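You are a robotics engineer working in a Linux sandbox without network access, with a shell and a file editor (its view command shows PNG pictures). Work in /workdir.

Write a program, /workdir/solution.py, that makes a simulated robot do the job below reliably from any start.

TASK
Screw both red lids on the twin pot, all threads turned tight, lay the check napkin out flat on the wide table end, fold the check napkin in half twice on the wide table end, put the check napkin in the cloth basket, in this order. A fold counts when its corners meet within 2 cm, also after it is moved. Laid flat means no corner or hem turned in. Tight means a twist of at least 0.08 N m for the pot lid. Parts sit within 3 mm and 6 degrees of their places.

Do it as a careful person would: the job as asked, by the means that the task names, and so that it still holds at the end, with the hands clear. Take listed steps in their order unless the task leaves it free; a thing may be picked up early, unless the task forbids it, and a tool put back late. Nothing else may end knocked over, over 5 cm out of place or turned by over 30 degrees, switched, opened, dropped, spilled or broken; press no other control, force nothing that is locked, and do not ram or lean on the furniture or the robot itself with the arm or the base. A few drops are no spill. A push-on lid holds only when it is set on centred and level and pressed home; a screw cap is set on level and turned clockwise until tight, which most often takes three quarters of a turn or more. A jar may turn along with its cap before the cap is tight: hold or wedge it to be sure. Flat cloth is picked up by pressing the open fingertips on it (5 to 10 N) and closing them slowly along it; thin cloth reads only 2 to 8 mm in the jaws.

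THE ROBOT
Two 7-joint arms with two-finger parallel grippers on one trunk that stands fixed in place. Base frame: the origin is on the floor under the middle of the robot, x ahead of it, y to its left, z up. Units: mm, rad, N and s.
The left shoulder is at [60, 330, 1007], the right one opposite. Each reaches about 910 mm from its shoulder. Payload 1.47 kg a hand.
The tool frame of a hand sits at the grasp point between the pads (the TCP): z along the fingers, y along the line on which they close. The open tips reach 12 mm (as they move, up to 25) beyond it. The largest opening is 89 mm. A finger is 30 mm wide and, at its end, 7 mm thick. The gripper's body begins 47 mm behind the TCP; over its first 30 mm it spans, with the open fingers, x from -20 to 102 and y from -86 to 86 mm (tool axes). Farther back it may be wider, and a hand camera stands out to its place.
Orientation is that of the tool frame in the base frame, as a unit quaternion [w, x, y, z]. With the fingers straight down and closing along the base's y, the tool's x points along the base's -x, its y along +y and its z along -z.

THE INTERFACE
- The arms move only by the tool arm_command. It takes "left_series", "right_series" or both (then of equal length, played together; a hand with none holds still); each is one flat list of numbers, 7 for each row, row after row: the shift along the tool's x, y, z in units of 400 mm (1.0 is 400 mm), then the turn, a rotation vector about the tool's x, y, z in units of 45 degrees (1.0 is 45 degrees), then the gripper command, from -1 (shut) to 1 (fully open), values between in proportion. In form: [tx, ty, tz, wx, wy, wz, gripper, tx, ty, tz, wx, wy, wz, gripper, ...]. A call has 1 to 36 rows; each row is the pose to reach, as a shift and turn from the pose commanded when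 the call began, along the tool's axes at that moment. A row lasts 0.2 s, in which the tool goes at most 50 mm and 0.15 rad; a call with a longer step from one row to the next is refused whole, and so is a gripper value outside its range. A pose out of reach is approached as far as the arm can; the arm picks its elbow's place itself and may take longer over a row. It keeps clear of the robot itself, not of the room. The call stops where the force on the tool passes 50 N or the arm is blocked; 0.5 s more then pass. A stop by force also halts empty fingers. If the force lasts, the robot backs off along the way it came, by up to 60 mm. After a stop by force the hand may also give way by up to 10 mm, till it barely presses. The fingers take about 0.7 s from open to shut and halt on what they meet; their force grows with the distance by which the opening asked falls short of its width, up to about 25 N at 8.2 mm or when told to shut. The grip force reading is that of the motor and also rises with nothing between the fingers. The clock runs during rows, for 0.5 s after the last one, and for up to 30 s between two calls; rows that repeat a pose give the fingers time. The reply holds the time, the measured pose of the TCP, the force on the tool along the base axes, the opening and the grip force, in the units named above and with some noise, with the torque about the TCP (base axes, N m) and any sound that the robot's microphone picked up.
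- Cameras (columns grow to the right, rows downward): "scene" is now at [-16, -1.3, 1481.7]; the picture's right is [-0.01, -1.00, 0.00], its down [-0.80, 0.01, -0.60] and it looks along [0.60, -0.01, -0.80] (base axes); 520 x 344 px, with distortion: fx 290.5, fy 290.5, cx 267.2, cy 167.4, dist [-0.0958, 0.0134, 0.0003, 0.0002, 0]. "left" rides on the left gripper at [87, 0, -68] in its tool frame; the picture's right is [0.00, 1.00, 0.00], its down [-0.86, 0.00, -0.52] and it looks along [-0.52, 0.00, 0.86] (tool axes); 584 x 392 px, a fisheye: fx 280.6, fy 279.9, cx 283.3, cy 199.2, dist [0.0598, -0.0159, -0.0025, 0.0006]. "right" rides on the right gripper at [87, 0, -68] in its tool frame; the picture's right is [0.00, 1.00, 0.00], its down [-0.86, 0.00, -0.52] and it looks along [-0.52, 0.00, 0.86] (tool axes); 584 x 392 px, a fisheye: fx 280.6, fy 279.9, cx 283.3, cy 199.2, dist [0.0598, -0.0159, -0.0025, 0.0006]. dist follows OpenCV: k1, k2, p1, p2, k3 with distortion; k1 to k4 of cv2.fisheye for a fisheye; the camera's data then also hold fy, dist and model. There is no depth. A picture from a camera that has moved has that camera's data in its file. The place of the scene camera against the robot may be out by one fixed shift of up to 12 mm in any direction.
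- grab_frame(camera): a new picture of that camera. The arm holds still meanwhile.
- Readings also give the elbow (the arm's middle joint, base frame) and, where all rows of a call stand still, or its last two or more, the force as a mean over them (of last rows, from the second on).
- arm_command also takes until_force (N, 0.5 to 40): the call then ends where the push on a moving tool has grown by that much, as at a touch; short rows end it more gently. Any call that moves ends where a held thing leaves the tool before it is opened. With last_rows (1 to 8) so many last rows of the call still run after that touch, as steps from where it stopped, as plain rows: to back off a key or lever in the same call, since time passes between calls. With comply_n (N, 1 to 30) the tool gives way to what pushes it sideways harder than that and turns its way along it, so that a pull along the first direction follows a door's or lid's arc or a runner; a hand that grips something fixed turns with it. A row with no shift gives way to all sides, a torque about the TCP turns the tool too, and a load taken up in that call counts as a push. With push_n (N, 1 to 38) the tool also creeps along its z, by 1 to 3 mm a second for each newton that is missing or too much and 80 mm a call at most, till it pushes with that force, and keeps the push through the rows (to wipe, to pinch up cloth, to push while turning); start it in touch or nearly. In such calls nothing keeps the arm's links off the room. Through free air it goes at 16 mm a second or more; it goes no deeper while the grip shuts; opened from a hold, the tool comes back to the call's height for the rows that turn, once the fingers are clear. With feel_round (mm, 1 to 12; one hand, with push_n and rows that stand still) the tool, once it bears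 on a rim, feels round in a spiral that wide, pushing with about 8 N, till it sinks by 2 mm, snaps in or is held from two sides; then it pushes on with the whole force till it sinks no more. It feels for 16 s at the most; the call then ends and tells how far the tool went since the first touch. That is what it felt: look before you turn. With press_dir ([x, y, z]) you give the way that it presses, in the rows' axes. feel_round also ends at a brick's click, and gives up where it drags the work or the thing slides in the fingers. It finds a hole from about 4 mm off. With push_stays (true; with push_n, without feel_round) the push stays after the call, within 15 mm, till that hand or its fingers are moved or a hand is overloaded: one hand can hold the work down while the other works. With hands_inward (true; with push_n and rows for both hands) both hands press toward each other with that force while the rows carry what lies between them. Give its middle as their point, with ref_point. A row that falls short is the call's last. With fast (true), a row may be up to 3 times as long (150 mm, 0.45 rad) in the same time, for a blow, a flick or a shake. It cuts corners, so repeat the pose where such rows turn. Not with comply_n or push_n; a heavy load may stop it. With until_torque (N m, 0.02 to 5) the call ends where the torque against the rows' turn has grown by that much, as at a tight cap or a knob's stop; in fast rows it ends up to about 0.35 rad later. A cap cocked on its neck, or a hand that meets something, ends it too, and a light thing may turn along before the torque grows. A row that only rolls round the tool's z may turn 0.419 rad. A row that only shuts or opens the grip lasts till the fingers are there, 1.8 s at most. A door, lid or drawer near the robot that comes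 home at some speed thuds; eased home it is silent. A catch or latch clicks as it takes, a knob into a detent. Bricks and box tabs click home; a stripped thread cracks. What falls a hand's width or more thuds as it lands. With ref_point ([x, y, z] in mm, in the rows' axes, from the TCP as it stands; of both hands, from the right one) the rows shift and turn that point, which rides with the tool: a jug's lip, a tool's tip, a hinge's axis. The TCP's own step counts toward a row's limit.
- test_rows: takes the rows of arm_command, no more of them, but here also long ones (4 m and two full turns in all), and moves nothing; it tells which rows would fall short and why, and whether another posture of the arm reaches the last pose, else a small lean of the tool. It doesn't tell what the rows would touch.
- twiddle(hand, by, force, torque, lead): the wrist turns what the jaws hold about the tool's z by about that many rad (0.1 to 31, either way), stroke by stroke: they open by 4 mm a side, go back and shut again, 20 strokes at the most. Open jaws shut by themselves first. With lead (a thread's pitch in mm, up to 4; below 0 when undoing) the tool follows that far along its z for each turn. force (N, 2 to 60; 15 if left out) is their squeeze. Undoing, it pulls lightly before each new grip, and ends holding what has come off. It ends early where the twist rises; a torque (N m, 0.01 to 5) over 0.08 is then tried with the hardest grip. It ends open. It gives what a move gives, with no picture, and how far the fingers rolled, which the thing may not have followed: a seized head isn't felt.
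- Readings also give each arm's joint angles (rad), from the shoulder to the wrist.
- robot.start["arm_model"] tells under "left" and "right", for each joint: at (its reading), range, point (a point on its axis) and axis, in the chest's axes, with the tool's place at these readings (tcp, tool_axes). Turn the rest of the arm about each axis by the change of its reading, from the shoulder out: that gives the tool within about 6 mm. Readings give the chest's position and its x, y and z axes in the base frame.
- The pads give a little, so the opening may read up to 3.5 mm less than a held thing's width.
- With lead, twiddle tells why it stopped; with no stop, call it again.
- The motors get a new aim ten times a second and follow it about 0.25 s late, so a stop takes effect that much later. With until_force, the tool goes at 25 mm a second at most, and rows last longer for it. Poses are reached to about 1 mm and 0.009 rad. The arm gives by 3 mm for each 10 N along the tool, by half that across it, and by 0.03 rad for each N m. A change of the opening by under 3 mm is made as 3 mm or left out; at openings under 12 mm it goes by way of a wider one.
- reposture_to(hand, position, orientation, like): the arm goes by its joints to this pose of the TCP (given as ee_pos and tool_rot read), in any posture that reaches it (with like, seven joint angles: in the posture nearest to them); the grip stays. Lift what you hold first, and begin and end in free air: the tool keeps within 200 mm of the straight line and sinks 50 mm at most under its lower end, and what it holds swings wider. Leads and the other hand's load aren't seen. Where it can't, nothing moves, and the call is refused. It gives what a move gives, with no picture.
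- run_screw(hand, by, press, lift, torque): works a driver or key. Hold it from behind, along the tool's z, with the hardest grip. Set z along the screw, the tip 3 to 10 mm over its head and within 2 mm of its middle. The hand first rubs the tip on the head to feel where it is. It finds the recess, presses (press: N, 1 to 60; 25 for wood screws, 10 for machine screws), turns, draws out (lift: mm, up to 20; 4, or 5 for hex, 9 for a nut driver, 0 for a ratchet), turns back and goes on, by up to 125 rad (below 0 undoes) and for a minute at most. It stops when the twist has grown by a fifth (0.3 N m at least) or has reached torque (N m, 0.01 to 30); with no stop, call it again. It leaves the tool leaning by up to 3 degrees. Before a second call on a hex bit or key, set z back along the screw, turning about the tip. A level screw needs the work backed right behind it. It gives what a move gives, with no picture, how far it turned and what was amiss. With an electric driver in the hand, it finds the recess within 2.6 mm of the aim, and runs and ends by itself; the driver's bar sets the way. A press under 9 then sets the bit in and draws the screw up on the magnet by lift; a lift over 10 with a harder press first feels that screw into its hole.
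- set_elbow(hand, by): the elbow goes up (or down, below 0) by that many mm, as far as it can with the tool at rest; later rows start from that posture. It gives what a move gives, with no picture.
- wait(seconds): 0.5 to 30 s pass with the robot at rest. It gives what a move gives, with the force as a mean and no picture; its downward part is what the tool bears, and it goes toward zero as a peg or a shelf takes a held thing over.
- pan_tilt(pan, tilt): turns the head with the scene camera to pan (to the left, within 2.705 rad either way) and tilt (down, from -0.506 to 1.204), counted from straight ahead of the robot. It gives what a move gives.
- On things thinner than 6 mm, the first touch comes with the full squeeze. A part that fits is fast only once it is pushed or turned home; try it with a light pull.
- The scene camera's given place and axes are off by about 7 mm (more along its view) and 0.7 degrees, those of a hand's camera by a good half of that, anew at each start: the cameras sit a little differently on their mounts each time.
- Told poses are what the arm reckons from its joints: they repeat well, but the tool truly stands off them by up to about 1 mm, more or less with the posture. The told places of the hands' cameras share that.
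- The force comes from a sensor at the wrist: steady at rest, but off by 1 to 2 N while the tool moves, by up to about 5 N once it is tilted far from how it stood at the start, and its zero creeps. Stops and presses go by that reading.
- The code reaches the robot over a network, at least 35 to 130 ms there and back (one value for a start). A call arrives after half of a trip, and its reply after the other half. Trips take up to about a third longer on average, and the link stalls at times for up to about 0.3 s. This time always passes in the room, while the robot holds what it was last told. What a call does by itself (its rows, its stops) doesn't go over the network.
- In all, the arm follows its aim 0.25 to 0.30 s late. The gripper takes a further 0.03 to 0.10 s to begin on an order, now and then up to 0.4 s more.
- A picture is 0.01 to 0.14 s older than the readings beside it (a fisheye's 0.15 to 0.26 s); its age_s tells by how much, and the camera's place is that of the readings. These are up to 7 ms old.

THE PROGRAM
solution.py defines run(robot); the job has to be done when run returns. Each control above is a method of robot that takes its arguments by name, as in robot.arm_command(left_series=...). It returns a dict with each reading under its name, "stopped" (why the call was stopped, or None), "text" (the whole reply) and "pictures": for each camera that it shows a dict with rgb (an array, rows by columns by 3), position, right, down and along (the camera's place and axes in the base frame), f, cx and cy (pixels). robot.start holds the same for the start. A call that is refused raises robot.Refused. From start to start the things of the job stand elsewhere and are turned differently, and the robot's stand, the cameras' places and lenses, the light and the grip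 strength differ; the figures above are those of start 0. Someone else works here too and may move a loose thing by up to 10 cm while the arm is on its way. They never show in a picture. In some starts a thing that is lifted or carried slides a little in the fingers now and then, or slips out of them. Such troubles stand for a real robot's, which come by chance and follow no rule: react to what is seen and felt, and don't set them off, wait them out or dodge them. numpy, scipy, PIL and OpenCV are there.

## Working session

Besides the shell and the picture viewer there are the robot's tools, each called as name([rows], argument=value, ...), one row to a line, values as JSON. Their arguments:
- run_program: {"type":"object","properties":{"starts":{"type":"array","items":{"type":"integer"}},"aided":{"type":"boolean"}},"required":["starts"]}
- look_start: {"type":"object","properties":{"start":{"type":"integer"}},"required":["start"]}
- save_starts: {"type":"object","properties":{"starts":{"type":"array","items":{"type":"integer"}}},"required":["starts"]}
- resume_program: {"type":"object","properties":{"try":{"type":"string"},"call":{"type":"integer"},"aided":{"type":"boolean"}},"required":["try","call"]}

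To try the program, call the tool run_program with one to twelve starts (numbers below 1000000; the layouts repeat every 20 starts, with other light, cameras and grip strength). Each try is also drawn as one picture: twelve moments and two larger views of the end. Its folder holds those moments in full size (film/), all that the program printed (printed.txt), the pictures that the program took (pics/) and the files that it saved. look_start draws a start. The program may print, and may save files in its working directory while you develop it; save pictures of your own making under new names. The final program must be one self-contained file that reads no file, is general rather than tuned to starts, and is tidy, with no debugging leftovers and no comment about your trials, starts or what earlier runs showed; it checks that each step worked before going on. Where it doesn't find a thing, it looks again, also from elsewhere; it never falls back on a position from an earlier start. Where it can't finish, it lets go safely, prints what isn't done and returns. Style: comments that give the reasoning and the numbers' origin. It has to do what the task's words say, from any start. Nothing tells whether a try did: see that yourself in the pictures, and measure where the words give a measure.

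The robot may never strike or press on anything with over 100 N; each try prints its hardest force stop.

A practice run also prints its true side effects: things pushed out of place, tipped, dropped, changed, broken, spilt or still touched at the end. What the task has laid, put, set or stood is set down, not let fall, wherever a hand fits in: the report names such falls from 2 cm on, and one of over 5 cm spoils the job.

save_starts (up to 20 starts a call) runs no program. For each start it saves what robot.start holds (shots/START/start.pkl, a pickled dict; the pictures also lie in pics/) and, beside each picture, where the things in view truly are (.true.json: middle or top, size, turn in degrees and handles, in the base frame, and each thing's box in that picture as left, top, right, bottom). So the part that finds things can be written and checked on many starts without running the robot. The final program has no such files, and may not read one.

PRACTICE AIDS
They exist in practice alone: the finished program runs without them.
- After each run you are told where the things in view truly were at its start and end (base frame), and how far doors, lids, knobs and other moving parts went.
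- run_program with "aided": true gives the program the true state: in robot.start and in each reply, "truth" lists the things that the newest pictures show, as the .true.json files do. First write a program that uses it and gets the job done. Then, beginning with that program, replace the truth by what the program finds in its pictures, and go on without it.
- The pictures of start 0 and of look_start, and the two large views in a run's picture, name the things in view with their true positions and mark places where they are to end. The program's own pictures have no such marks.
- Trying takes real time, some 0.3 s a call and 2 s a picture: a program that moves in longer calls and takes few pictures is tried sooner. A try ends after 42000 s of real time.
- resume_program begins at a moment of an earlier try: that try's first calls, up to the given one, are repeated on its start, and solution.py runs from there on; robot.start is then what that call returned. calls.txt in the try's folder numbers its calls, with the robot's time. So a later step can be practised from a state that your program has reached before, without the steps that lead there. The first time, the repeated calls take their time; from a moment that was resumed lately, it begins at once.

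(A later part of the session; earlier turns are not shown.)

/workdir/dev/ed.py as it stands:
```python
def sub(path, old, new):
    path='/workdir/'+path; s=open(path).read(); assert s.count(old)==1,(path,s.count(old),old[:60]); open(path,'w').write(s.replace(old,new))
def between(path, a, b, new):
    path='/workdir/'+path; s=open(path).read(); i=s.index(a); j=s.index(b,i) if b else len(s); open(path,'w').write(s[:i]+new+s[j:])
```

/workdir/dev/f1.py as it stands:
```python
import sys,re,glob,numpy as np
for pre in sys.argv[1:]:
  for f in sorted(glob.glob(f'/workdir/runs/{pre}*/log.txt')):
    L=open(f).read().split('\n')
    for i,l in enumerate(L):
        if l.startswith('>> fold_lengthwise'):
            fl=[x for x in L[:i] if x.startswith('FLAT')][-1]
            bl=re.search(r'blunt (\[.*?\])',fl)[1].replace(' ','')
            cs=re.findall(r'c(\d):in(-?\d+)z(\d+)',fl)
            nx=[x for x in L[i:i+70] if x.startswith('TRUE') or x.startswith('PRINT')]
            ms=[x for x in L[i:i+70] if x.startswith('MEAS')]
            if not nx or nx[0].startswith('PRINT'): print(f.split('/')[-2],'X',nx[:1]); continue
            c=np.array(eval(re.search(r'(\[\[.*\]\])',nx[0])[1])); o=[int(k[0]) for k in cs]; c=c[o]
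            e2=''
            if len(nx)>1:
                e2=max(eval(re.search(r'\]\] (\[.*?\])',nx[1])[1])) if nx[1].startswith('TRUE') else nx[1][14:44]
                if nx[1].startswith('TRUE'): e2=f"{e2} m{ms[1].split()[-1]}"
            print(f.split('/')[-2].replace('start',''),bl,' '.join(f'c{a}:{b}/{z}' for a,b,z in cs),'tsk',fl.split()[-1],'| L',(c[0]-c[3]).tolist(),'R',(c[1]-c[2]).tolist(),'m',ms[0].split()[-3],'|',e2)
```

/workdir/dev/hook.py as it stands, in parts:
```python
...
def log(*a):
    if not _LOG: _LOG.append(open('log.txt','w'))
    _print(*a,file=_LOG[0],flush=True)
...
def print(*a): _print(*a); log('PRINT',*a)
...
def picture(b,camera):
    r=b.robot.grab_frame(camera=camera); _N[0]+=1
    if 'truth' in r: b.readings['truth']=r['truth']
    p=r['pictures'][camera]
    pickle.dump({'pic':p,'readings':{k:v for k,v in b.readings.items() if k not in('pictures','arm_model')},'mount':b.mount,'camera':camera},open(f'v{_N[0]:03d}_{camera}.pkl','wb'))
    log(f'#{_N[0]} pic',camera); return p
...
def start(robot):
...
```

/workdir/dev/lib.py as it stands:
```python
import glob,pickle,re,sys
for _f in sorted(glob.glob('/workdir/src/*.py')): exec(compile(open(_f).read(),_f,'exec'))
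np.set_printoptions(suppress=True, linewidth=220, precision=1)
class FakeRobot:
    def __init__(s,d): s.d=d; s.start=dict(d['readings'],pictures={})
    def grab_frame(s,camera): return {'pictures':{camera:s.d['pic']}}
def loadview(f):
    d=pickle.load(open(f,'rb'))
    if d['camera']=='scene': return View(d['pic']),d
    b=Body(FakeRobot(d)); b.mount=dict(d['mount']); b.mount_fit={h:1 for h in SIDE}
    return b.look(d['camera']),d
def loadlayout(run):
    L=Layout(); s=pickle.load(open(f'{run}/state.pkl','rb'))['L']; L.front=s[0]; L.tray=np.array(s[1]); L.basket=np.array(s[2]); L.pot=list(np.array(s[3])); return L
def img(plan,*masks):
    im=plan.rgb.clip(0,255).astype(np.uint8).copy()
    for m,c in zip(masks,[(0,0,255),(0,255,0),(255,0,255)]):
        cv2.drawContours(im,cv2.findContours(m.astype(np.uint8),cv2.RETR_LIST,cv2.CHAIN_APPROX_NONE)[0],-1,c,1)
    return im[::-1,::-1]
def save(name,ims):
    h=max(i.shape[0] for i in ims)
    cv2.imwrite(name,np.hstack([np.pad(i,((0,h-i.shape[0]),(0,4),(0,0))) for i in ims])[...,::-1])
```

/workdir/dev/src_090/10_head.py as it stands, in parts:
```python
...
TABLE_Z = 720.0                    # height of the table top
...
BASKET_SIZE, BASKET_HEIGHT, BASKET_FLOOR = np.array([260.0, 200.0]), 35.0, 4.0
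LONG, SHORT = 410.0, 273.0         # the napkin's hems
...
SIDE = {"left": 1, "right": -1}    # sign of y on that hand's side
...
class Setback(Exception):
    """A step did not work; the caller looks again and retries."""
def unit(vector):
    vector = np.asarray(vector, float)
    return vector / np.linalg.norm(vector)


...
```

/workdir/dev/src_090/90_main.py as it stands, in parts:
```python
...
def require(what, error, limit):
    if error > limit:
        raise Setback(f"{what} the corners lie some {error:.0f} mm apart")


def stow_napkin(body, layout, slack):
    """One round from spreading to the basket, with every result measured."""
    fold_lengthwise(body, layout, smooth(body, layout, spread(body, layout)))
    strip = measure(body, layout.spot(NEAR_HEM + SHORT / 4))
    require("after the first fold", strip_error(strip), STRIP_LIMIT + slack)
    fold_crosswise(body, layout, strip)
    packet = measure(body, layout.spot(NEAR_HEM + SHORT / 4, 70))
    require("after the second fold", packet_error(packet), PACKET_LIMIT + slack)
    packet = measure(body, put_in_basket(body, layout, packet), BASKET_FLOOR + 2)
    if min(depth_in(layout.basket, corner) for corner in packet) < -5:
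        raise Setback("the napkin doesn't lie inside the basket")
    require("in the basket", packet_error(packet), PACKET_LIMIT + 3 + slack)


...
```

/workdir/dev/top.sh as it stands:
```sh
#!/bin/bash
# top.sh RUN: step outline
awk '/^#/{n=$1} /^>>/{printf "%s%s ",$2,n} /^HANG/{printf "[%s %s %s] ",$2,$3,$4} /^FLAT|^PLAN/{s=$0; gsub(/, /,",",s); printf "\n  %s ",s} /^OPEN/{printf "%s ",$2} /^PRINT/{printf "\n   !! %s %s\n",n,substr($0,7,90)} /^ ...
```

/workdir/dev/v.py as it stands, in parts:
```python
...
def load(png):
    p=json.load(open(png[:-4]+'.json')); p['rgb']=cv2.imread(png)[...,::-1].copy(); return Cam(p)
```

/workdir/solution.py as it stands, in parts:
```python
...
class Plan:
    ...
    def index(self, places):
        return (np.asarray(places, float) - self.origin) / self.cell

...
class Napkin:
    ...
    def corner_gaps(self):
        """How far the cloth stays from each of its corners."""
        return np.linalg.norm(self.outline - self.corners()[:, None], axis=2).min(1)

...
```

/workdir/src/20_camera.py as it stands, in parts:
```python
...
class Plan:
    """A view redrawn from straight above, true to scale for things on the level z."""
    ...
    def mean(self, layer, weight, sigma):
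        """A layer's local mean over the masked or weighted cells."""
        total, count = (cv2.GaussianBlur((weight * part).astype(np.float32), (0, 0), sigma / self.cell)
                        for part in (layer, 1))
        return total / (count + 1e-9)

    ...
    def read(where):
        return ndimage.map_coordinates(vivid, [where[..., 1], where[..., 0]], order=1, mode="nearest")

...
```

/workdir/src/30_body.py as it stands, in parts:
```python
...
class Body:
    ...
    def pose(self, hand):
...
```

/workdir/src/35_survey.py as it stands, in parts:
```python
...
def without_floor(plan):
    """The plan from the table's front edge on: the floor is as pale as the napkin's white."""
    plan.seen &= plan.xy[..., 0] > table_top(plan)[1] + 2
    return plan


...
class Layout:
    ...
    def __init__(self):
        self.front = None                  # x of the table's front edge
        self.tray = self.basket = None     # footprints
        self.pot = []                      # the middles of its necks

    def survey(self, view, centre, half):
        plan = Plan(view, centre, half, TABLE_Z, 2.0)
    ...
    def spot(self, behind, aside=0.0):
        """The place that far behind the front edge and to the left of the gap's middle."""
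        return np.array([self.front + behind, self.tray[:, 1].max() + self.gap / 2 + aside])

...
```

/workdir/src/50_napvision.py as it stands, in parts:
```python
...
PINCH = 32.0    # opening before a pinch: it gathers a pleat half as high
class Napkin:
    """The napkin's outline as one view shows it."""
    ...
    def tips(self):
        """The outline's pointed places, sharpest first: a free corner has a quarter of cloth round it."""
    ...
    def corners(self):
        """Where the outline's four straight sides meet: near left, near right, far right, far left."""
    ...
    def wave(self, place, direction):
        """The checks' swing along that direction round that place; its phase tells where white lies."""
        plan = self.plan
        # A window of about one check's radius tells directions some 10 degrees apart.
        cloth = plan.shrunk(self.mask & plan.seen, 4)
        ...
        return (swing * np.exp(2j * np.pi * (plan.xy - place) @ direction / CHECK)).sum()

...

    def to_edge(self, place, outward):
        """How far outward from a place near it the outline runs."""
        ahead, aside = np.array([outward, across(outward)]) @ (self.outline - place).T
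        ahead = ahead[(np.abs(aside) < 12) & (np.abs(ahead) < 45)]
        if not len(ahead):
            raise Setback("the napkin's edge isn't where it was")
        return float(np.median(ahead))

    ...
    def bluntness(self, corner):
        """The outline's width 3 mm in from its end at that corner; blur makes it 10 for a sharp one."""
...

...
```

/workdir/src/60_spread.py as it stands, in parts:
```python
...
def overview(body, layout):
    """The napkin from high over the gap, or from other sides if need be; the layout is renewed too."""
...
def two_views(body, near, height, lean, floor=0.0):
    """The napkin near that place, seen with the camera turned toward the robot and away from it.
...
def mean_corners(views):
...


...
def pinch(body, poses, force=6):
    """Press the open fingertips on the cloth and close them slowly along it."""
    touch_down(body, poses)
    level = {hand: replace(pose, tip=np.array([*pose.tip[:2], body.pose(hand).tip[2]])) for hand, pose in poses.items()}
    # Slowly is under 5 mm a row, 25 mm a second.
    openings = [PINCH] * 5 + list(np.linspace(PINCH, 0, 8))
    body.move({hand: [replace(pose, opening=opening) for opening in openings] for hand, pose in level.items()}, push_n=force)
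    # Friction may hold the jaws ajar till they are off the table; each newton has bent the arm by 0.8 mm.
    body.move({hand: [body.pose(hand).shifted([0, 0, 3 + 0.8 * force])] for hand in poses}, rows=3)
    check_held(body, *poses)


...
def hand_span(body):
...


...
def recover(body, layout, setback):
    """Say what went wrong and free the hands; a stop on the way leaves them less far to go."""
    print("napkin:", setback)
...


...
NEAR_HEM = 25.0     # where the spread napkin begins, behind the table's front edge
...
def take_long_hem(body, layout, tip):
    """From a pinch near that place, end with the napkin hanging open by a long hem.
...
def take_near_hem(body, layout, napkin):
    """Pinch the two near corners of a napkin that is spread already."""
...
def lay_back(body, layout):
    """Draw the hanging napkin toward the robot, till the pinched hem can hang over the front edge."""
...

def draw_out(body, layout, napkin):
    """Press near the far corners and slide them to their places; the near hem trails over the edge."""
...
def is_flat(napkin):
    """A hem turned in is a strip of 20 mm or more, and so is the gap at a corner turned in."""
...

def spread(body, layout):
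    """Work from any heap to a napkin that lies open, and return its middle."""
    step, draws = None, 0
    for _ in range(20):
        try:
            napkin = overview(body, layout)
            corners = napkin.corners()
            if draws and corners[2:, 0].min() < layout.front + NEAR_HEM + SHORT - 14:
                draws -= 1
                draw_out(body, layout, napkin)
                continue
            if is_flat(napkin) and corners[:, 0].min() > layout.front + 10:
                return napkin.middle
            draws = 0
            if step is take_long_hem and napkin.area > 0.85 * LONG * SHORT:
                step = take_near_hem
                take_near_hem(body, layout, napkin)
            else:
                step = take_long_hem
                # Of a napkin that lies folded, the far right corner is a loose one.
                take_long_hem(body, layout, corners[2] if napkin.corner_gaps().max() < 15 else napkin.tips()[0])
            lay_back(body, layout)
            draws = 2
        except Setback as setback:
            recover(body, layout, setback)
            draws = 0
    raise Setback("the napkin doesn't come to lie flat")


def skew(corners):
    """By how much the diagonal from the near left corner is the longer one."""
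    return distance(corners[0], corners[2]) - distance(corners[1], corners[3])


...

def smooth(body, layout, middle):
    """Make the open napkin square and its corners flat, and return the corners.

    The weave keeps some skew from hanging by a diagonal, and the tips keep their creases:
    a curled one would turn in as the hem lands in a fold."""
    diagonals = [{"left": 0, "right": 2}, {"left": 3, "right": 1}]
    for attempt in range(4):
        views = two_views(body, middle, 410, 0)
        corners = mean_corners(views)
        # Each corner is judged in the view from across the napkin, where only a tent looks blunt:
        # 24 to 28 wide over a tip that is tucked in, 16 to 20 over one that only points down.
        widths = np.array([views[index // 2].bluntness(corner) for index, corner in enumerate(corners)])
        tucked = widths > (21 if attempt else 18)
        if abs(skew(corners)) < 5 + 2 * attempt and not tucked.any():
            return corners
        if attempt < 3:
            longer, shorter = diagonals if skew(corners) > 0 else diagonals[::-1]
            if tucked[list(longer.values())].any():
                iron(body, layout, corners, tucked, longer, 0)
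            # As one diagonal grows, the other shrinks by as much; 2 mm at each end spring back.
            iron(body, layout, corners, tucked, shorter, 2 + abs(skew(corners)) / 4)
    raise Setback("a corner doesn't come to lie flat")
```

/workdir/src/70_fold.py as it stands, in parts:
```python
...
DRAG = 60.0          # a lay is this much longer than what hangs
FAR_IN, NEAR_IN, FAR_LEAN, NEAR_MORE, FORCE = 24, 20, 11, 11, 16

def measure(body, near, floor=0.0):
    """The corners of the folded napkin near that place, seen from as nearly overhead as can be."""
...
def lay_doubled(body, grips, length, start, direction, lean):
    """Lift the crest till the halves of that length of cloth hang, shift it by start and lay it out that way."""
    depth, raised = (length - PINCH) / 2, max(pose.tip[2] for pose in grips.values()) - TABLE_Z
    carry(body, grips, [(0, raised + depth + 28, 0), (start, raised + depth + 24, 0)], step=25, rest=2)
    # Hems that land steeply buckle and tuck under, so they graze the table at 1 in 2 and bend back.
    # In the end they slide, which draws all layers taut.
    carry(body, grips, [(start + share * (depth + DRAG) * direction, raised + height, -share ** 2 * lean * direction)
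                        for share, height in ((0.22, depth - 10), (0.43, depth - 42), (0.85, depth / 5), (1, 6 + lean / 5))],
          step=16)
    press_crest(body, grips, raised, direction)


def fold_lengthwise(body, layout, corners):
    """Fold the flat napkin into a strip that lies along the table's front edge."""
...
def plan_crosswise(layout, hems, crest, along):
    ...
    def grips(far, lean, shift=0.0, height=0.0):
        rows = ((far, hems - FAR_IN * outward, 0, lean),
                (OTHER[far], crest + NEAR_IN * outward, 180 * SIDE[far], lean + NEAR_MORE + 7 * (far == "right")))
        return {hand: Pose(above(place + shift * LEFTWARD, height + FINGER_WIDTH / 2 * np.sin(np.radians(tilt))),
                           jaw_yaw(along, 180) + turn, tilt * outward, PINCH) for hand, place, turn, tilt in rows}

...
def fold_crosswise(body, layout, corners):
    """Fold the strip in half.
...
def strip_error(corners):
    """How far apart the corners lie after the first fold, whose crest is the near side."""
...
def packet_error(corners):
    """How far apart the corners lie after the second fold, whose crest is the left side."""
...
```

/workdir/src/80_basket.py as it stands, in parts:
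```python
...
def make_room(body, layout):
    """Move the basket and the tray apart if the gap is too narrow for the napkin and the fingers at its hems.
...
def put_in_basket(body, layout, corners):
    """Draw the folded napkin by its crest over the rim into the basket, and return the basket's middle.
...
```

```bash
cd /workdir; cat > dev/tips.py <<'E'
exec(open('/workdir/dev/lib.py').read())
from multiprocessing import Pool
def one(a):
    d,n0,n1,line=a
    out=[]
    try:
        fs=[glob.glob(f'{d}/v{n:03d}_*.pkl')[0] for n in (n0,n1)]
        vs=[loadview(f) for f in fs]
        own=np.array([t for t in vs[0][1]['readings']['truth'] if t['name']=='check napkin'][0]['own_corners'])
        N=[Napkin(without_floor(Plan(v,own[:,:2].mean(0),(220,330),TABLE_Z+2))) for v,_ in vs]
        cs=re.findall(r'c(\d):in(-?\d+)z(\d+)',line); C=[n.corners() for n in N]
        for k in range(4):
            o=np.sign(C[0][k]-C[0].mean(0)); f=[]
            for n,c in zip(N,C):
                rel=(n.outline-c[k])*o; rel=rel[np.linalg.norm(rel,axis=1)<45]; r=rel.sum(1)/2**.5
                f+=[*rel[r>r.max()-1.5].mean(0),r.max(),n.bluntness(c[k])]
            out.append((d[-12:],k,*map(int,cs[k]),*f))
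    except Exception as e: print(d,e)
    return out
jobs=[]
for pre in sys.argv[1:]:
  for d in sorted(glob.glob(f'/workdir/runs/{pre}*')):
    L=open(d+'/log.txt').read().split('\n')
    for i,l in enumerate(L):
        if l.startswith('FLAT'):
            ns=[int(m[1]) for m in (re.match(r'#(\d+) pic',x) for x in L[max(0,i-12):i]) if m][-2:]
            jobs.append((d,*ns,l))
R=sum(Pool(4).map(one,jobs),[]); pickle.dump(R,open('/tmp/tips.pkl','wb')); print(len(R))
E
nproc; time python3 dev/tips.py 090 093 094; python3 - <<'E'
import pickle,numpy as np
R=pickle.load(open('/tmp/tips.pkl','rb'))
for r in R:
    d,k,c,i,z,*f=r; a=k//2; A=f[4*a:4*a+4]; B=f[4*(1-a):4*(1-a)+4]
    if z>=8 or (z>=6 and i>=7): print(d,k,f'c{c} in{i} z{z}','across',np.round(A,0),'over',np.round(B,0),'dx',round(A[0]-B[0],1),'dr',round(A[2]-B[2],1))
import collections
for name,sel in (('flat',lambda i,z:z<=3 and i<5),('low',lambda i,z:4<=z<=7 and i<7),('tuck',lambda i,z:z<=4 and i>=5)):
  for ks in ((0,1),(2,3)):
    v=np.array([[f[4*(k//2)+2]-f[4*(1-k//2)+2],f[4*(k//2)]-f[4*(1-k//2)],f[4*(1-k//2)+2],f[4*(k//2)+2]] for d,k,c,i,z,*f in R if sel(i,z) and k in ks])
    print(name,ks,len(v),'dr,dx,r_over,r_across',np.percentile(v,[2,50,98],axis=0).round(1).T.tolist())
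E
```

```text
2
544
/090_start82 1 c1 in5 z8 across [-1.  3.  2. 11.] over [-1.  5.  4.  8.] dx 0.3 dr -1.2
/090_start87 1 c1 in0 z8 across [ 2. -1.  1. 11.] over [-0. -1. -1. 11.] dx 1.9 dr 1.4
/090_start87 1 c1 in0 z8 across [ 0. -2. -0. 11.] over [-2. -1. -1. 10.] dx 2.0 dr 0.8
/090_start89 3 c3 in0 z9 across [-0.  2.  2. 13.] over [-5.  2. -1. 11.] dx 4.6 dr 2.9
/090_start89 3 c3 in0 z9 across [ 1.  1.  3. 13.] over [-4.  2. -1. 11.] dx 5.4 dr 3.6
/090_start89 3 c3 in0 z9 across [ 1.  2.  3. 11.] over [-4.  2. -1. 13.] dx 5.4 dr 3.8
/090_start91 0 c3 in6 z10 across [-5.  1. -3. 16.] over [-7. -2. -5. 18.] dx 1.6 dr 2.7
/090_start91 0 c3 in-11 z9 across [-2.  1.  0.  7.] over [-3. -1. -2. 13.] dx 1.8 dr 2.6
/090_start91 0 c3 in5 z11 across [-5.  0. -2. 18.] over [-6. -2. -5. 24.] dx 0.9 dr 2.7
/090_start91 0 c3 in9 z6 across [-6. -3. -6. 24.] over [-7. -3. -6. 25.] dx 1.0 dr 0.6
/090_start91 0 c3 in9 z6 across [-7. -3. -6. 23.] over [-7. -4. -7. 25.] dx 0.2 dr 1.0
/090_start91 0 c3 in10 z6 across [-7. -3. -7. 24.] over [-7. -5. -8. 27.] dx -0.1 dr 1.7
/090_start93 0 c3 in3 z8 across [-1. -1. -1. 13.] over [-4. -1. -3. 17.] dx 3.1 dr 2.6
/090_start99 0 c3 in6 z10 across [-2. -1. -1. 17.] over [-5. -1. -4. 20.] dx 3.1 dr 2.4
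/090_start99 1 c2 in1 z13 across [10.  1.  8. 10.] over [ 3.  1.  4. 10.] dx 6.9 dr 4.6
/090_start99 0 c3 in10 z7 across [-5. -3. -5. 23.] over [-6. -3. -6. 25.] dx 1.1 dr 0.6
/090_start99 1 c2 in-1 z10 across [ 8.  1.  8. 10.] over [ 3.  1.  3. 12.] dx 5.7 dr 4.2
093_start102 0 c3 in7 z9 across [-5.  0. -2. 17.] over [-4. -2. -4. 24.] dx -0.4 dr 1.8
093_start102 0 c3 in10 z6 across [-8. -1. -6. 21.] over [-10.   0.  -6.  24.] dx 1.7 dr -0.2
093_start105 1 c1 in4 z9 across [ 3. -3.  1. 14.] over [ 1. -3. -1. 14.] dx 2.5 dr 1.9
093_start105 1 c1 in3 z9 across [ 0. -2. -1. 14.] over [-3. -2. -3. 14.] dx 2.9 dr 2.2
093_start113 1 c1 in0 z8 across [ 8. -1.  5. 11.] over [ 4. -1.  3. 11.] dx 3.1 dr 1.9
093_start113 1 c1 in0 z8 across [ 5. -1.  4. 12.] over [-0. -0.  0. 13.] dx 5.2 dr 3.1
093_start114 3 c3 in8 z7 across [-12.  -0.  -8.  13.] over [-17.   2. -10.  14.] dx 5.4 dr 2.7
094_start120 0 c3 in8 z10 across [-4. -1. -3. 16.] over [-10.  -1.  -7.  21.] dx 5.6 dr 4.1
094_start120 0 c3 in7 z10 across [-6. -0. -4. 16.] over [-9. -1. -6. 21.] dx 2.6 dr 2.1
094_start120 0 c3 in7 z10 across [-5. -1. -4. 16.] over [-9. -2. -7. 20.] dx 3.5 dr 2.5
094_start120 2 c3 in8 z7 across [-7. -1. -5. 20.] over [-7. -4. -7. 24.] dx 0.1 dr 2.0
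094_start120 2 c3 in10 z7 across [-7. -2. -5. 17.] over [-7. -4. -7. 27.] dx 0.2 dr 1.6
094_start120 2 c3 in9 z7 across [-5. -4. -6. 23.] over [-5. -5. -6. 25.] dx 0.1 dr 0.8
094_start120 2 c3 in10 z7 across [-7. -2. -6. 20.] over [-6. -5. -7. 27.] dx -1.4 dr 1.0
094_start121 1 c1 in-1 z8 across [ 1. -0.  1. 11.] over [-1.  1.  1. 11.] dx 2.3 dr 0.9
094_start121 1 c1 in1 z8 across [ 3. -1.  2. 11.] over [ 2. -0.  2. 11.] dx 1.0 dr 0.4
094_start121 3 c3 in8 z17 across [-2. -2. -2. 13.] over [-8.  0. -5. 11.] dx 6.6 dr 3.0
094_start121 1 c1 in1 z9 across [ 3. -1.  2. 11.] over [ 0. -1.  0. 13.] dx 2.7 dr 2.0
094_start121 3 c3 in8 z16 across [-4. -2. -3. 13.] over [-8. -0. -5. 11.] dx 4.7 dr 2.3
094_start121 1 c1 in1 z9 across [ 4. -2.  2. 11.] over [ 0. -0.  1. 11.] dx 3.5 dr 1.4
094_start121 3 c3 in8 z16 across [-2. -2. -2. 10.] over [-8.  0. -5. 11.] dx 6.0 dr 3.1
094_start122 0 c3 in7 z10 across [-6. -1. -4. 17.] over [-9. -3. -8. 24.] dx 3.7 dr 4.6
094_start122 1 c2 in2 z14 across [-12.  -0.  -8.  11.] over [-4. -1. -3. 13.] dx -7.6 dr -4.7
094_start122 0 c3 in8 z10 across [-5. -2. -4. 16.] over [-8. -4. -8. 25.] dx 2.9 dr 3.7
094_start122 1 c2 in2 z14 across [-10.  -1.  -7.  11.] over [-4. -1. -3. 10.] dx -5.4 dr -4.2
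094_start122 0 c3 in9 z10 across [-5. -2. -5. 17.] over [-8. -3. -7. 24.] dx 2.9 dr 2.7
094_start122 1 c2 in1 z14 across [-8. -1. -6. 13.] over [-5. -1. -4. 11.] dx -2.9 dr -2.2
094_start123 1 c1 in2 z8 across [ 0. -2. -0. 11.] over [-2. -1. -2. 11.] dx 2.1 dr 1.4
094_start123 1 c1 in1 z8 across [ 1. -2.  0. 13.] over [-2. -2. -2. 11.] dx 2.7 dr 1.7
094_start123 0 c0 in1 z9 across [ 1. -2.  0. 10.] over [-1. -2. -1. 10.] dx 2.6 dr 1.6
094_start123 0 c0 in0 z8 across [-2. -6. -5. 13.] over [-2. -2. -2. 10.] dx 0.6 dr -2.1
094_start126 1 c1 in0 z8 across [ 3. -2.  2. 13.] over [ 1. -1.  0. 11.] dx 2.3 dr 1.2
094_start126 1 c1 in3 z8 across [ 3. -3.  1. 11.] over [-0. -2. -1. 11.] dx 3.4 dr 2.0
094_start135 1 c1 in1 z8 across [ 1. -1.  1. 11.] over [-1. -0. -0. 13.] dx 2.5 dr 1.2
094_start135 0 c3 in1 z8 across [-1. -0. -1. 13.] over [-6. -1. -4. 16.] dx 4.1 dr 3.4
094_start135 1 c2 in4 z16 across [-7. -3. -6. 10.] over [-9. -2. -7. 13.] dx 2.1 dr 0.8
094_start135 0 c3 in2 z8 across [-1. -1. -1. 13.] over [-6. -1. -5. 16.] dx 4.9 dr 3.7
094_start135 1 c2 in5 z16 across [-9. -2. -7. 10.] over [-10.  -2.  -7.  11.] dx 0.6 dr 0.0
094_start135 0 c3 in2 z8 across [-2. -1. -2. 13.] over [-7. -2. -5. 14.] dx 4.1 dr 3.1
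094_start135 1 c2 in5 z16 across [-9. -3. -7. 10.] over [-11.  -2.  -8.  10.] dx 2.0 dr 0.8
094_start137 2 c3 in12 z10 across [-6. -6. -9. 25.] over [-7. -7. -9. 24.] dx 0.7 dr 0.6
094_start137 2 c3 in12 z8 across [-5. -7. -8. 27.] over [-6. -6. -8. 27.] dx 1.2 dr 0.3
094_start137 2 c3 in11 z8 across [-2. -8. -6. 25.] over [-4. -6. -7. 25.] dx 2.0 dr 0.5
094_start137 2 c3 in12 z8 across [-2. -8. -6. 24.] over [-5. -6. -7. 25.] dx 2.5 dr 0.8
094_start137 2 c3 in11 z8 across [-3. -7. -6. 24.] over [-4. -6. -6. 25.] dx 0.9 dr -0.0
094_start137 2 c3 in13 z8 across [-2. -7. -6. 27.] over [-4. -7. -7. 25.] dx 1.4 dr 0.7
094_start137 2 c3 in12 z8 across [-4. -7. -8. 27.] over [-5. -6. -7. 25.] dx 0.2 dr -1.0
094_start137 2 c3 in12 z8 across [-4. -6. -7. 25.] over [-4. -7. -6. 25.] dx -0.4 dr -0.7
flat (0, 1) 134 dr,dx,r_over,r_across [[-2.4, -0.5, 1.4], [-2.7, -0.4, 2.3], [-6.9, -2.0, 0.9], [-7.1, -2.6, 0.9]]
flat (2, 3) 187 dr,dx,r_over,r_across [[-2.4, 0.1, 2.4], [-2.2, 0.6, 4.2], [-9.3, -3.7, -1.3], [-8.4, -3.7, -1.0]]
low (0, 1) 83 dr,dx,r_over,r_across [[-0.1, 1.3, 3.1], [-0.1, 1.9, 3.6], [-4.6, -0.2, 2.1], [-3.4, 1.3, 3.8]]
low (2, 3) 17 dr,dx,r_over,r_across [[-1.0, 1.1, 2.5], [-1.0, 2.7, 3.9], [-7.4, -2.8, 1.6], [-6.5, -1.8, 2.7]]
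tuck (0, 1) 9 dr,dx,r_over,r_across [[-2.3, -1.0, 0.4], [-2.3, -0.7, 1.9], [-9.0, -7.6, -4.9], [-10.3, -9.2, -4.6]]
tuck (2, 3) 50 dr,dx,r_over,r_across [[-0.6, 1.8, 4.7], [-1.2, 3.2, 8.5], [-12.1, -8.9, -4.8], [-10.4, -7.1, -3.1]]
real	0m11.529s
user	0m19.364s
sys	0m2.288s
```

```bash
cd /workdir; for r in 094_start120 090_start99 093_start102 090_start91; do echo "== $r"; dev/top.sh $r | cut -c1-200 | head -14; done; grep -h "^HANG" -A1 runs/09[034]*/log.txt | grep -B1 "OPEN True" | grep HANG | awk '{print $3,$4}' | sed 's/@[0-9]*//g' | sort | uniq -c
```

```text
== 094_start120

  {[204,166,209,185] gaps [16,23,23,26] area 0.314 skew -31} make_room#6 
  {[205,167,209,184] gaps [16,23,24,26] area 0.315 skew -30} LONG#19 catch#25 [464 l:c0@19 r:c2@21] swap#36 [343 l:c3@21 r:c2@18] False catch#50 [470 l:c3@21 r:c1@26] swap#61 [375 l:c3@19 r:c2@23] Tru
  {[406,220,403,214] gaps [1,0,3,1] area 0.788 skew 20} draw_out#80 
  {[406,274,415,274] gaps [6,1,4,4] area 1.008 skew 12} smooth#86 
  FLAT blunt [16,9,11,14] skew 9 [405,270,413,273] c3:in8z10 c2:in-2z1 c1:in-1z1 c0:in-1z1 off[ 0. -1.] tskew 1 iron#90 
  FLAT blunt [15,11,12,9] skew 7 [408,270,414,272] c3:in7z10 c2:in-1z1 c1:in-1z1 c0:in-1z1 off[ 1. -1.] tskew 0 iron#99 
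  FLAT blunt [15,11,12,11] skew 7 [410,269,414,272] c3:in7z10 c2:in-3z1 c1:in-1z1 c0:in-1z1 off[ 2. -2.] tskew -2 fold_lengthwise#108 
  M [411.3,136.1,421.3,138.0] strip 4.1 T [[547,235,721],[545,-181,721],[543,-176,721],[533,224,721]] top 731.0 0.51 fold_crosswise#124 
  PLAN {'left': [15.0,0.0],'right': [23.0,0.0]} -66 
  M [234.2,178.0,210.8,137.1] strip 84.2 packet 55.2 T [[549,13,723],[536,-2,721],[465,-27,721],[453,-10,724]] top 751.0 0.3 
  {[233,172,209,142] gaps [4,27,14,6] area 0.303 skew -36} LONG#149 catch#156 [335 l:c1@166 r:c3@15] catch#173 [484 l:c1@31 r:c3@14] swap#184 [392 l:c1@27 r:c0@23] True  
  {[404,221,410,219] gaps [3,0,10,0] area 0.804 skew 18} draw_out#203 
  {[407,273,417,275] gaps [5,3,8,2] area 1.012 skew 10} smooth#209 
== 090_start99

  {[164,151,221,195] gaps [8,1,19,39] area 0.309 skew -38} make_room#69 
  {[165,152,222,195] gaps [6,0,19,39] area 0.309 skew -39} LONG#71 catch#77 [426 l:c0@34 r:c2@25] catch#89 [480 l:c0@34 r:c2@35] swap#100 [373 l:c3@21 r:c2@35] True  
  {[395,223,414,214] gaps [0,0,6,9] area 0.787 skew -30} draw_out#119 
  {[403,268,414,275] gaps [3,2,2,7] area 0.995 skew -20} smooth#125 
  FLAT blunt [16,9,11,11] skew -18 [402,268,414,273] c3:in6z10 c2:in1z13 c1:in-1z1 c0:in1z2 off[-1. -2.] tskew -21 iron#129 iron#134 
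  FLAT blunt [22,9,12,11] skew -7 [413,270,416,274] c3:in10z7 c2:in-1z10 c1:in-1z1 c0:in1z3 off[-1. -2.] tskew -16 fold_lengthwise#144 
  M [416.6,137.6,419.2,137.8] strip 3.7 T [[539,183,726],[547,-232,723],[547,-234,722],[529,167,720]] top 732.0 0.52 fold_crosswise#160 
  PLAN {'left': [15.0,0.0],'right': [22.0,0.0]} -65 
  M [213.3,141.7,214.4,135.8] strip 8.0 packet 8.1 T [[546,8,721],[547,-5,723],[548,-7,721],[533,6,726]] top 733.0 0.26 put_in_basket#179 take_crest#181 
  M [214.9,142.9,213.8,141.4] strip 11.3 packet 8.3 T [[583,276,725],[585,277,730],[587,274,728],[574,283,730]] top 737.0 0.26 
   !! #193 done

   !! #194 real 2036
== 093_start102

  {[204,165,210,185] gaps [19,22,24,25] area 0.313 skew -27} make_room#6 
  {[203,165,207,184] gaps [18,23,23,25] area 0.312 skew -29} LONG#19 catch#25 [455 l:c0@47 r:c2@21] swap#36 [395 l:c0@76 r:c2@21] False catch#50 [420 l:c0@76 r:c2@37] catch#62 [476 l:c0@26 r:c2@34] sw
  {[404,218,411,213] gaps [0,0,4,5] area 0.788 skew -21} draw_out#92 
  {[407,273,416,272] gaps [4,2,5,4] area 1.01 skew -11} smooth#98 
  FLAT blunt [19,12,14,14] skew -11 [406,273,415,270] c3:in7z9 c2:in1z2 c1:in2z1 c0:in1z1 off[-1.  2.] tskew -19 iron#102 
  FLAT blunt [19,14,14,14] skew 4 [412,275,417,271] c3:in10z6 c2:in1z2 c1:in5z1 c0:in1z1 off[1. 0.] tskew -8 fold_lengthwise#112 
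  M [417.7,138.0,418.8,138.4] strip 4.9 T [[489,269,723],[497,-143,723],[495,-143,721],[479,258,720]] top 727.0 0.51 
== 090_start91

  {[164,152,222,194] gaps [6,0,19,40] area 0.308 skew -41} make_room#65 
  {[165,151,221,194] gaps [7,0,18,39] area 0.309 skew -40} LONG#78 catch#84 [453 l:c0@25 r:c2@24] swap#95 [375 l:c0@20 r:c1@25] True  
  {[193,318,550,172] gaps [0,0,131,16] area 0.589 skew 117} draw_out#114 
   !! #116 napkin: a finger landed on something
put_down#116 
  {[192,318,554,174] gaps [0,0,131,19] area 0.584 skew 113} LONG#121 catch#127 [478 l:c0@27 r:c2@25] swap#138 [373 l:c3@42 r:c2@25] True  
  {[408,211,408,219] gaps [0,0,3,7] area 0.788 skew -14} draw_out#159 
  {[411,272,414,274] gaps [5,2,3,6] area 1.011 skew -17} smooth#165 
  FLAT blunt [14,11,18,16] skew -17 [411,272,415,273] c3:in6z10 c2:in1z3 c1:in1z1 c0:in3z1 off[ 1. -2.] tskew -19 iron#169 iron#174 
  FLAT blunt [24,11,15,11] skew 37 [333,283,465,289] c3:in-11z9 c2:in-40z2 c1:in19z1 c0:in18z1 off[1. 2.] tskew 3 iron#184 
   !! #184 napkin: no room to press a corner
put_down#184 
  {[414,272,415,273] gaps [3,1,1,5] area 1.015 skew 2} LONG#189 catch#196 [471 l:c3@26 r:c1@24] swap#207 [371 l:c3@27 r:c2@23] True  
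```

```bash
cd /workdir; cat > dev/face.py <<'E'
exec(open('/workdir/dev/lib.py').read())
from multiprocessing import Pool
def one(a):
    d,n,=a
    v,p=loadview(glob.glob(f'{d}/v{n:03d}_*.pkl')[0]); L=loadlayout(d)
    own=np.array([t for t in p['readings']['truth'] if t['name']=='check napkin'][0]['own_corners'])
    N=Napkin(Plan(v, L.spot(8 + 210), (210, 520))); c=N.corners()
    o=[int(np.linalg.norm(own[:,:2]-q,axis=1).argmin()) for q in c]
    along=unit(c[0]+c[3]-c[1]-c[2]); out=unit(c[2]+c[3]-c[0]-c[1])
    return d[-3:],''.join(map(str,o)),[int(np.degrees(np.angle(N.wave(c.mean(0),w)))) for w in (along,out)]
jobs=[]
for pre in sys.argv[1:]:
  for d in sorted(glob.glob(f'/workdir/runs/{pre}*')):
    L=open(d+'/log.txt').read().split('\n')
    for i,l in enumerate(L):
        if l.startswith('>> smooth'):
            jobs.append((d,[int(m[1]) for m in (re.match(r'#(\d+) pic',x) for x in L[max(0,i-12):i]) if m][-1]))
for r in sorted(Pool(2).map(one,jobs),key=lambda r:r[1]): print(*r,end=' | ')
E
python3 dev/face.py 090 093 094; python3 - <<'E'
import pickle,numpy as np
R=pickle.load(open('/tmp/tips.pkl','rb')); print()
import collections
for ks in ((0,1),(2,3)):
  for name,sel in (('flat',lambda i,z:z<=3 and i<5),('low',lambda i,z:4<=z<=9 and i<6),('tuck',lambda i,z:z<=4 and i>=5),('stand',lambda i,z:z>=6 and i>=6)):
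    v=np.array([[f[4*(k//2)+3],f[4*(1-k//2)+3]] for d,k,c,i,z,*f in R if sel(i,z) and k in ks])
    print(name,ks,len(v),'across, over',np.percentile(v,[0,5,50,95,100],axis=0).round().T.tolist())
E
```

```text
t80 0123 [-64, 81] | t81 0123 [-70, 101] | t81 0123 [-75, 66] | t82 0123 [-73, 84] | t82 0123 [-102, 93] | t83 0123 [-55, 93] | t86 0123 [-70, 81] | t86 0123 [-68, 68] | t87 0123 [-59, 77] | t89 0123 [-63, 97] | t89 0123 [-58, 82] | t92 0123 [-44, 79] | t93 0123 [-74, 100] | t96 0123 [-68, 79] | t96 0123 [-67, 84] | 100 0123 [-53, 84] | 103 0123 [-71, 85] | 104 0123 [-52, 91] | 105 0123 [-42, 82] | 107 0123 [-86, 74] | 108 0123 [-48, 97] | 109 0123 [-41, 86] | 110 0123 [-63, 82] | 111 0123 [-48, 87] | 113 0123 [-58, 86] | 114 0123 [-17, 93] | 121 0123 [-82, 77] | 121 0123 [-81, 78] | 122 0123 [-51, 81] | 123 0123 [-55, 94] | 123 0123 [-57, 92] | 126 0123 [-50, 79] | 126 0123 [-60, 87] | 127 0123 [-52, 91] | 127 0123 [-67, 96] | 129 0123 [-45, 89] | 129 0123 [-57, 87] | 132 0123 [-77, 108] | 132 0123 [-75, 102] | 135 0123 [-68, 102] | 136 0123 [-73, 91] | 136 0123 [-62, 69] | 139 0123 [-37, 79] | 120 1032 [89, 89] | 137 1032 [77, 92] | 137 1032 [59, 75] | 139 2301 [83, -52] | t91 3210 [-86, -48] | t91 3210 [-91, -54] | t93 3210 [-74, -46] | t99 3210 [-79, -57] | 102 3210 [-78, -50] | 120 3210 [-56, -52] | 122 3210 [-72, -62] | 135 3210 [-76, -43] | 
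flat (0, 1) 134 across, over [[8.0, 10.0, 13.0, 16.0, 17.0], [8.0, 10.0, 11.0, 14.0, 16.0]]
low (0, 1) 106 across, over [[7.0, 10.0, 11.0, 13.0, 14.0], [8.0, 10.0, 11.0, 14.0, 17.0]]
tuck (0, 1) 9 across, over [[10.0, 11.0, 14.0, 24.0, 25.0], [11.0, 12.0, 13.0, 17.0, 18.0]]
stand (0, 1) 14 across, over [[16.0, 16.0, 17.0, 24.0, 24.0], [18.0, 19.0, 24.0, 26.0, 27.0]]
flat (2, 3) 187 across, over [[10.0, 10.0, 13.0, 20.0, 25.0], [8.0, 8.0, 11.0, 18.0, 24.0]]
low (2, 3) 19 across, over [[8.0, 10.0, 11.0, 14.0, 16.0], [8.0, 8.0, 11.0, 13.0, 16.0]]
tuck (2, 3) 50 across, over [[10.0, 12.0, 22.0, 28.0, 28.0], [10.0, 11.0, 18.0, 26.0, 27.0]]
stand (2, 3) 16 across, over [[10.0, 12.0, 23.0, 27.0, 27.0], [11.0, 11.0, 25.0, 27.0, 27.0]]
```

```bash
cd /workdir; cat dev/ed.py; python3 - <<'E'
exec(open('/workdir/dev/ed.py').read())
sub('src/50_napvision.py','''    def to_edge(self, place, outward):''','''    def face(self):
        """1 or -1, by which face of the open napkin is up: its checks lie off centre both ways."""
        corners = self.corners()
        sides = unit(corners[0] - corners[1]), unit(corners[2] - corners[1])
        return np.sign(np.prod([self.wave(corners.mean(0), side).imag for side in sides]))

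    def to_edge(self, place, outward):''')
sub('src/35_survey.py','''        self.pot = []                      # the middles of its necks
''','''        self.pot = []                      # the middles of its necks
        self.bad_face = 0                  # the napkin's face on which its creased tips stand up, once known
''')
sub('src/60_spread.py','''            if is_flat(napkin) and corners[:, 0].min() > layout.front + 10:
                return napkin.middle
            draws = 0
            if step is take_long_hem and napkin.area > 0.85 * LONG * SHORT:''','''            spread_out = napkin.area > 0.85 * LONG * SHORT and napkin.face() != layout.bad_face
            if spread_out and is_flat(napkin) and corners[:, 0].min() > layout.front + 10:
                return napkin
            draws = 0
            if spread_out and step is take_long_hem:''')
sub('src/60_spread.py','''Work from any heap to a napkin that lies open, and return its middle.''','''Work from any heap to a napkin that lies open, and return it as last seen.''')
between('src/60_spread.py','def smooth(','''        if attempt < 3:''','''def smooth(body, layout, napkin):
    """Make the open napkin square and its corners flat, and return the corners.

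    The weave keeps some skew from hanging by a diagonal, and the tips keep their creases: a curled
    one would turn in as the hem lands in a fold. Only one that curls down can be ironed out."""
    diagonals = [{"left": 0, "right": 2}, {"left": 3, "right": 1}]
    for attempt in range(4):
        views = two_views(body, napkin.middle, 410, 0)
        corners = mean_corners(views)
        # Seen from across the napkin, a tip that is tucked in leaves its corner 24 to 28 wide, and
        # one that only points down 16 to 20. From above, a near corner that stands up is 20 to 27 wide.
        widths = np.array([views[index // 2].bluntness(corner) for index, corner in enumerate(corners)])
        tucked = widths > (21 if attempt else 18)
        if max(views[1].bluntness(corner) for corner in corners[:2]) > 19:
            break
        if abs(skew(corners)) < 5 + 2 * attempt and not tucked.any():
            layout.bad_face = -napkin.face()
            return corners
''')
sub('src/60_spread.py','''    raise Setback("a corner doesn't come to lie flat")''','''    layout.bad_face = napkin.face()
    raise Setback("a corner doesn't come to lie flat")''')
sub('src/60_spread.py','''    openings = [PINCH] * 5 + list(np.linspace(PINCH, 0, 8))
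''','''    wide = max(pose.opening for pose in poses.values())
    openings = [wide] * 5 + list(np.linspace(wide, 0, int(wide / 5) + 2))
''')
sub('src/70_fold.py','''    depth, raised = (length - PINCH) / 2, max(pose.tip[2] for pose in grips.values()) - TABLE_Z
''','''    depth = (length - max(pose.opening for pose in grips.values())) / 2
    raised = max(pose.tip[2] for pose in grips.values()) - TABLE_Z
''')
sub('src/70_fold.py','tilt * outward, PINCH) for','tilt * outward, BITE) for')
sub('src/70_fold.py','FAR_IN, NEAR_IN, FAR_LEAN, NEAR_MORE, FORCE = 24, 20, 11, 11, 16','FAR_IN, NEAR_IN, FAR_LEAN, NEAR_MORE, FORCE, BITE = 14, 20, 13, 11, 16, 40')
E
sed -n '/^def smooth/,$p' src/60_spread.py
cat > dev/q18.py <<'E'
VARIANTS={'W40':(14,20,13,11,16,40),'W46':(14,20,13,11,16,46)}
_cr=carry
def carry(b,g,st,**k):
    if len(g)==2 and len(st)==2 and hand_span(b)<150:
        far=max(SIDE,key=lambda h:b.pose(h).tip[0]); b.picture(far)
    return _cr(b,g,st,**k)
def run(robot):
    global FAR_IN, NEAR_IN, FAR_LEAN, NEAR_MORE, FORCE, BITE
    b,L=start(robot)
    try:
        overview(b,L); make_room(b,L); names=list(VARIANTS); k=int(robot.start['left_ee_pos'][0]*10); r=0
        while r<2 and b.readings['clock']<620:
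            try:
                fold_lengthwise(b,L,smooth(b,L,spread(b,L)))
                c=measure(b,L.spot(NEAR_HEM+SHORT/4)); require('fold 1',strip_error(c),15)
                name=names[(k+r)%len(names)]; FAR_IN, NEAR_IN, FAR_LEAN, NEAR_MORE, FORCE, BITE=VARIANTS[name]; log('VAR',name); r+=1
                fold_crosswise(b,L,c); c=measure(b,L.spot(NEAR_HEM+SHORT/4,70)); require('fold 2',packet_error(c),18)
                if r==2 or k%3==0: measure(b,put_in_basket(b,L,c),BASKET_FLOOR+2)
            except Setback as e: recover(b,L,e)
    except Setback as e: print(e)
E
dev/build.sh dev/hook.py dev/q18.py
```

```text
def sub(path, old, new):
    path='/workdir/'+path; s=open(path).read(); assert s.count(old)==1,(path,s.count(old),old[:60]); open(path,'w').write(s.replace(old,new))
def between(path, a, b, new):
    path='/workdir/'+path; s=open(path).read(); i=s.index(a); j=s.index(b,i) if b else len(s); open(path,'w').write(s[:i]+new+s[j:])
def smooth(body, layout, napkin):
    """Make the open napkin square and its corners flat, and return the corners.

    The weave keeps some skew from hanging by a diagonal, and the tips keep their creases: a curled
    one would turn in as the hem lands in a fold. Only one that curls down can be ironed out."""
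    diagonals = [{"left": 0, "right": 2}, {"left": 3, "right": 1}]
    for attempt in range(4):
        views = two_views(body, napkin.middle, 410, 0)
        corners = mean_corners(views)
        # Seen from across the napkin, a tip that is tucked in leaves its corner 24 to 28 wide, and
        # one that only points down 16 to 20. From above, a near corner that stands up is 20 to 27 wide.
        widths = np.array([views[index // 2].bluntness(corner) for index, corner in enumerate(corners)])
        tucked = widths > (21 if attempt else 18)
        if max(views[1].bluntness(corner) for corner in corners[:2]) > 19:
            break
        if abs(skew(corners)) < 5 + 2 * attempt and not tucked.any():
            layout.bad_face = -napkin.face()
            return corners
        if attempt < 3:
            longer, shorter = diagonals if skew(corners) > 0 else diagonals[::-1]
            if tucked[list(longer.values())].any():
                iron(body, layout, corners, tucked, longer, 0)
            # As one diagonal grows, the other shrinks by as much; 2 mm at each end spring back.
            iron(body, layout, corners, tucked, shorter, 2 + abs(skew(corners)) / 4)
    layout.bad_face = napkin.face()
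    raise Setback("a corner doesn't come to lie flat")
```

```bash
cd /workdir; python3 - <<'E'
exec(open('/workdir/dev/ed.py').read())
s=open('src/60_spread.py').read()
i=s.index('def spread('); j=s.index('def skew(')
s=s[:i]+s[j:]
s=s.rstrip('\n')+'''


def spread(body, layout):
    """Work from any heap to a napkin that lies flat and square, and return its corners."""
    step, draws = None, 0
    for _ in range(24):
        try:
            napkin = overview(body, layout)
            corners = napkin.corners()
            if draws and corners[2:, 0].min() < layout.front + NEAR_HEM + SHORT - 14:
                draws -= 1
                draw_out(body, layout, napkin)
                continue
            draws = 0
            lies_open = napkin.area > 0.85 * LONG * SHORT and napkin.face() != layout.bad_face
            if lies_open and step is not smooth and is_flat(napkin) and corners[:, 0].min() > layout.front + 10:
                step = smooth
                return smooth(body, layout, napkin)
            if lies_open and step is not take_near_hem:
                step = take_near_hem
                take_near_hem(body, layout, napkin)
            else:
                step = take_long_hem
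                # Of a napkin that lies folded, the far right corner is a loose one.
                take_long_hem(body, layout, corners[2] if napkin.corner_gaps().max() < 15 else napkin.tips()[0])
            lay_back(body, layout)
            draws = 2
        except Setback as setback:
            recover(body, layout, setback)
            draws = 0
    raise Setback("the napkin doesn't come to lie flat")
'''
open('src/60_spread.py','w').write(s)
sub('src/60_spread.py','if abs(skew(corners)) < 5 + 2 * attempt and not tucked.any():','if abs(skew(corners)) < (5, 7, 9, np.inf)[attempt] and not tucked.any():')
sub('src/90_main.py','smooth(body, layout, spread(body, layout))','spread(body, layout)')
sub('dev/q18.py','smooth(b,L,spread(b,L))','spread(b,L)')
E
dev/build.sh dev/hook.py dev/q18.py; python3 -m pyflakes solution.py 2>&1 | head
```

```text
python3.13: No module named pyflakes
```

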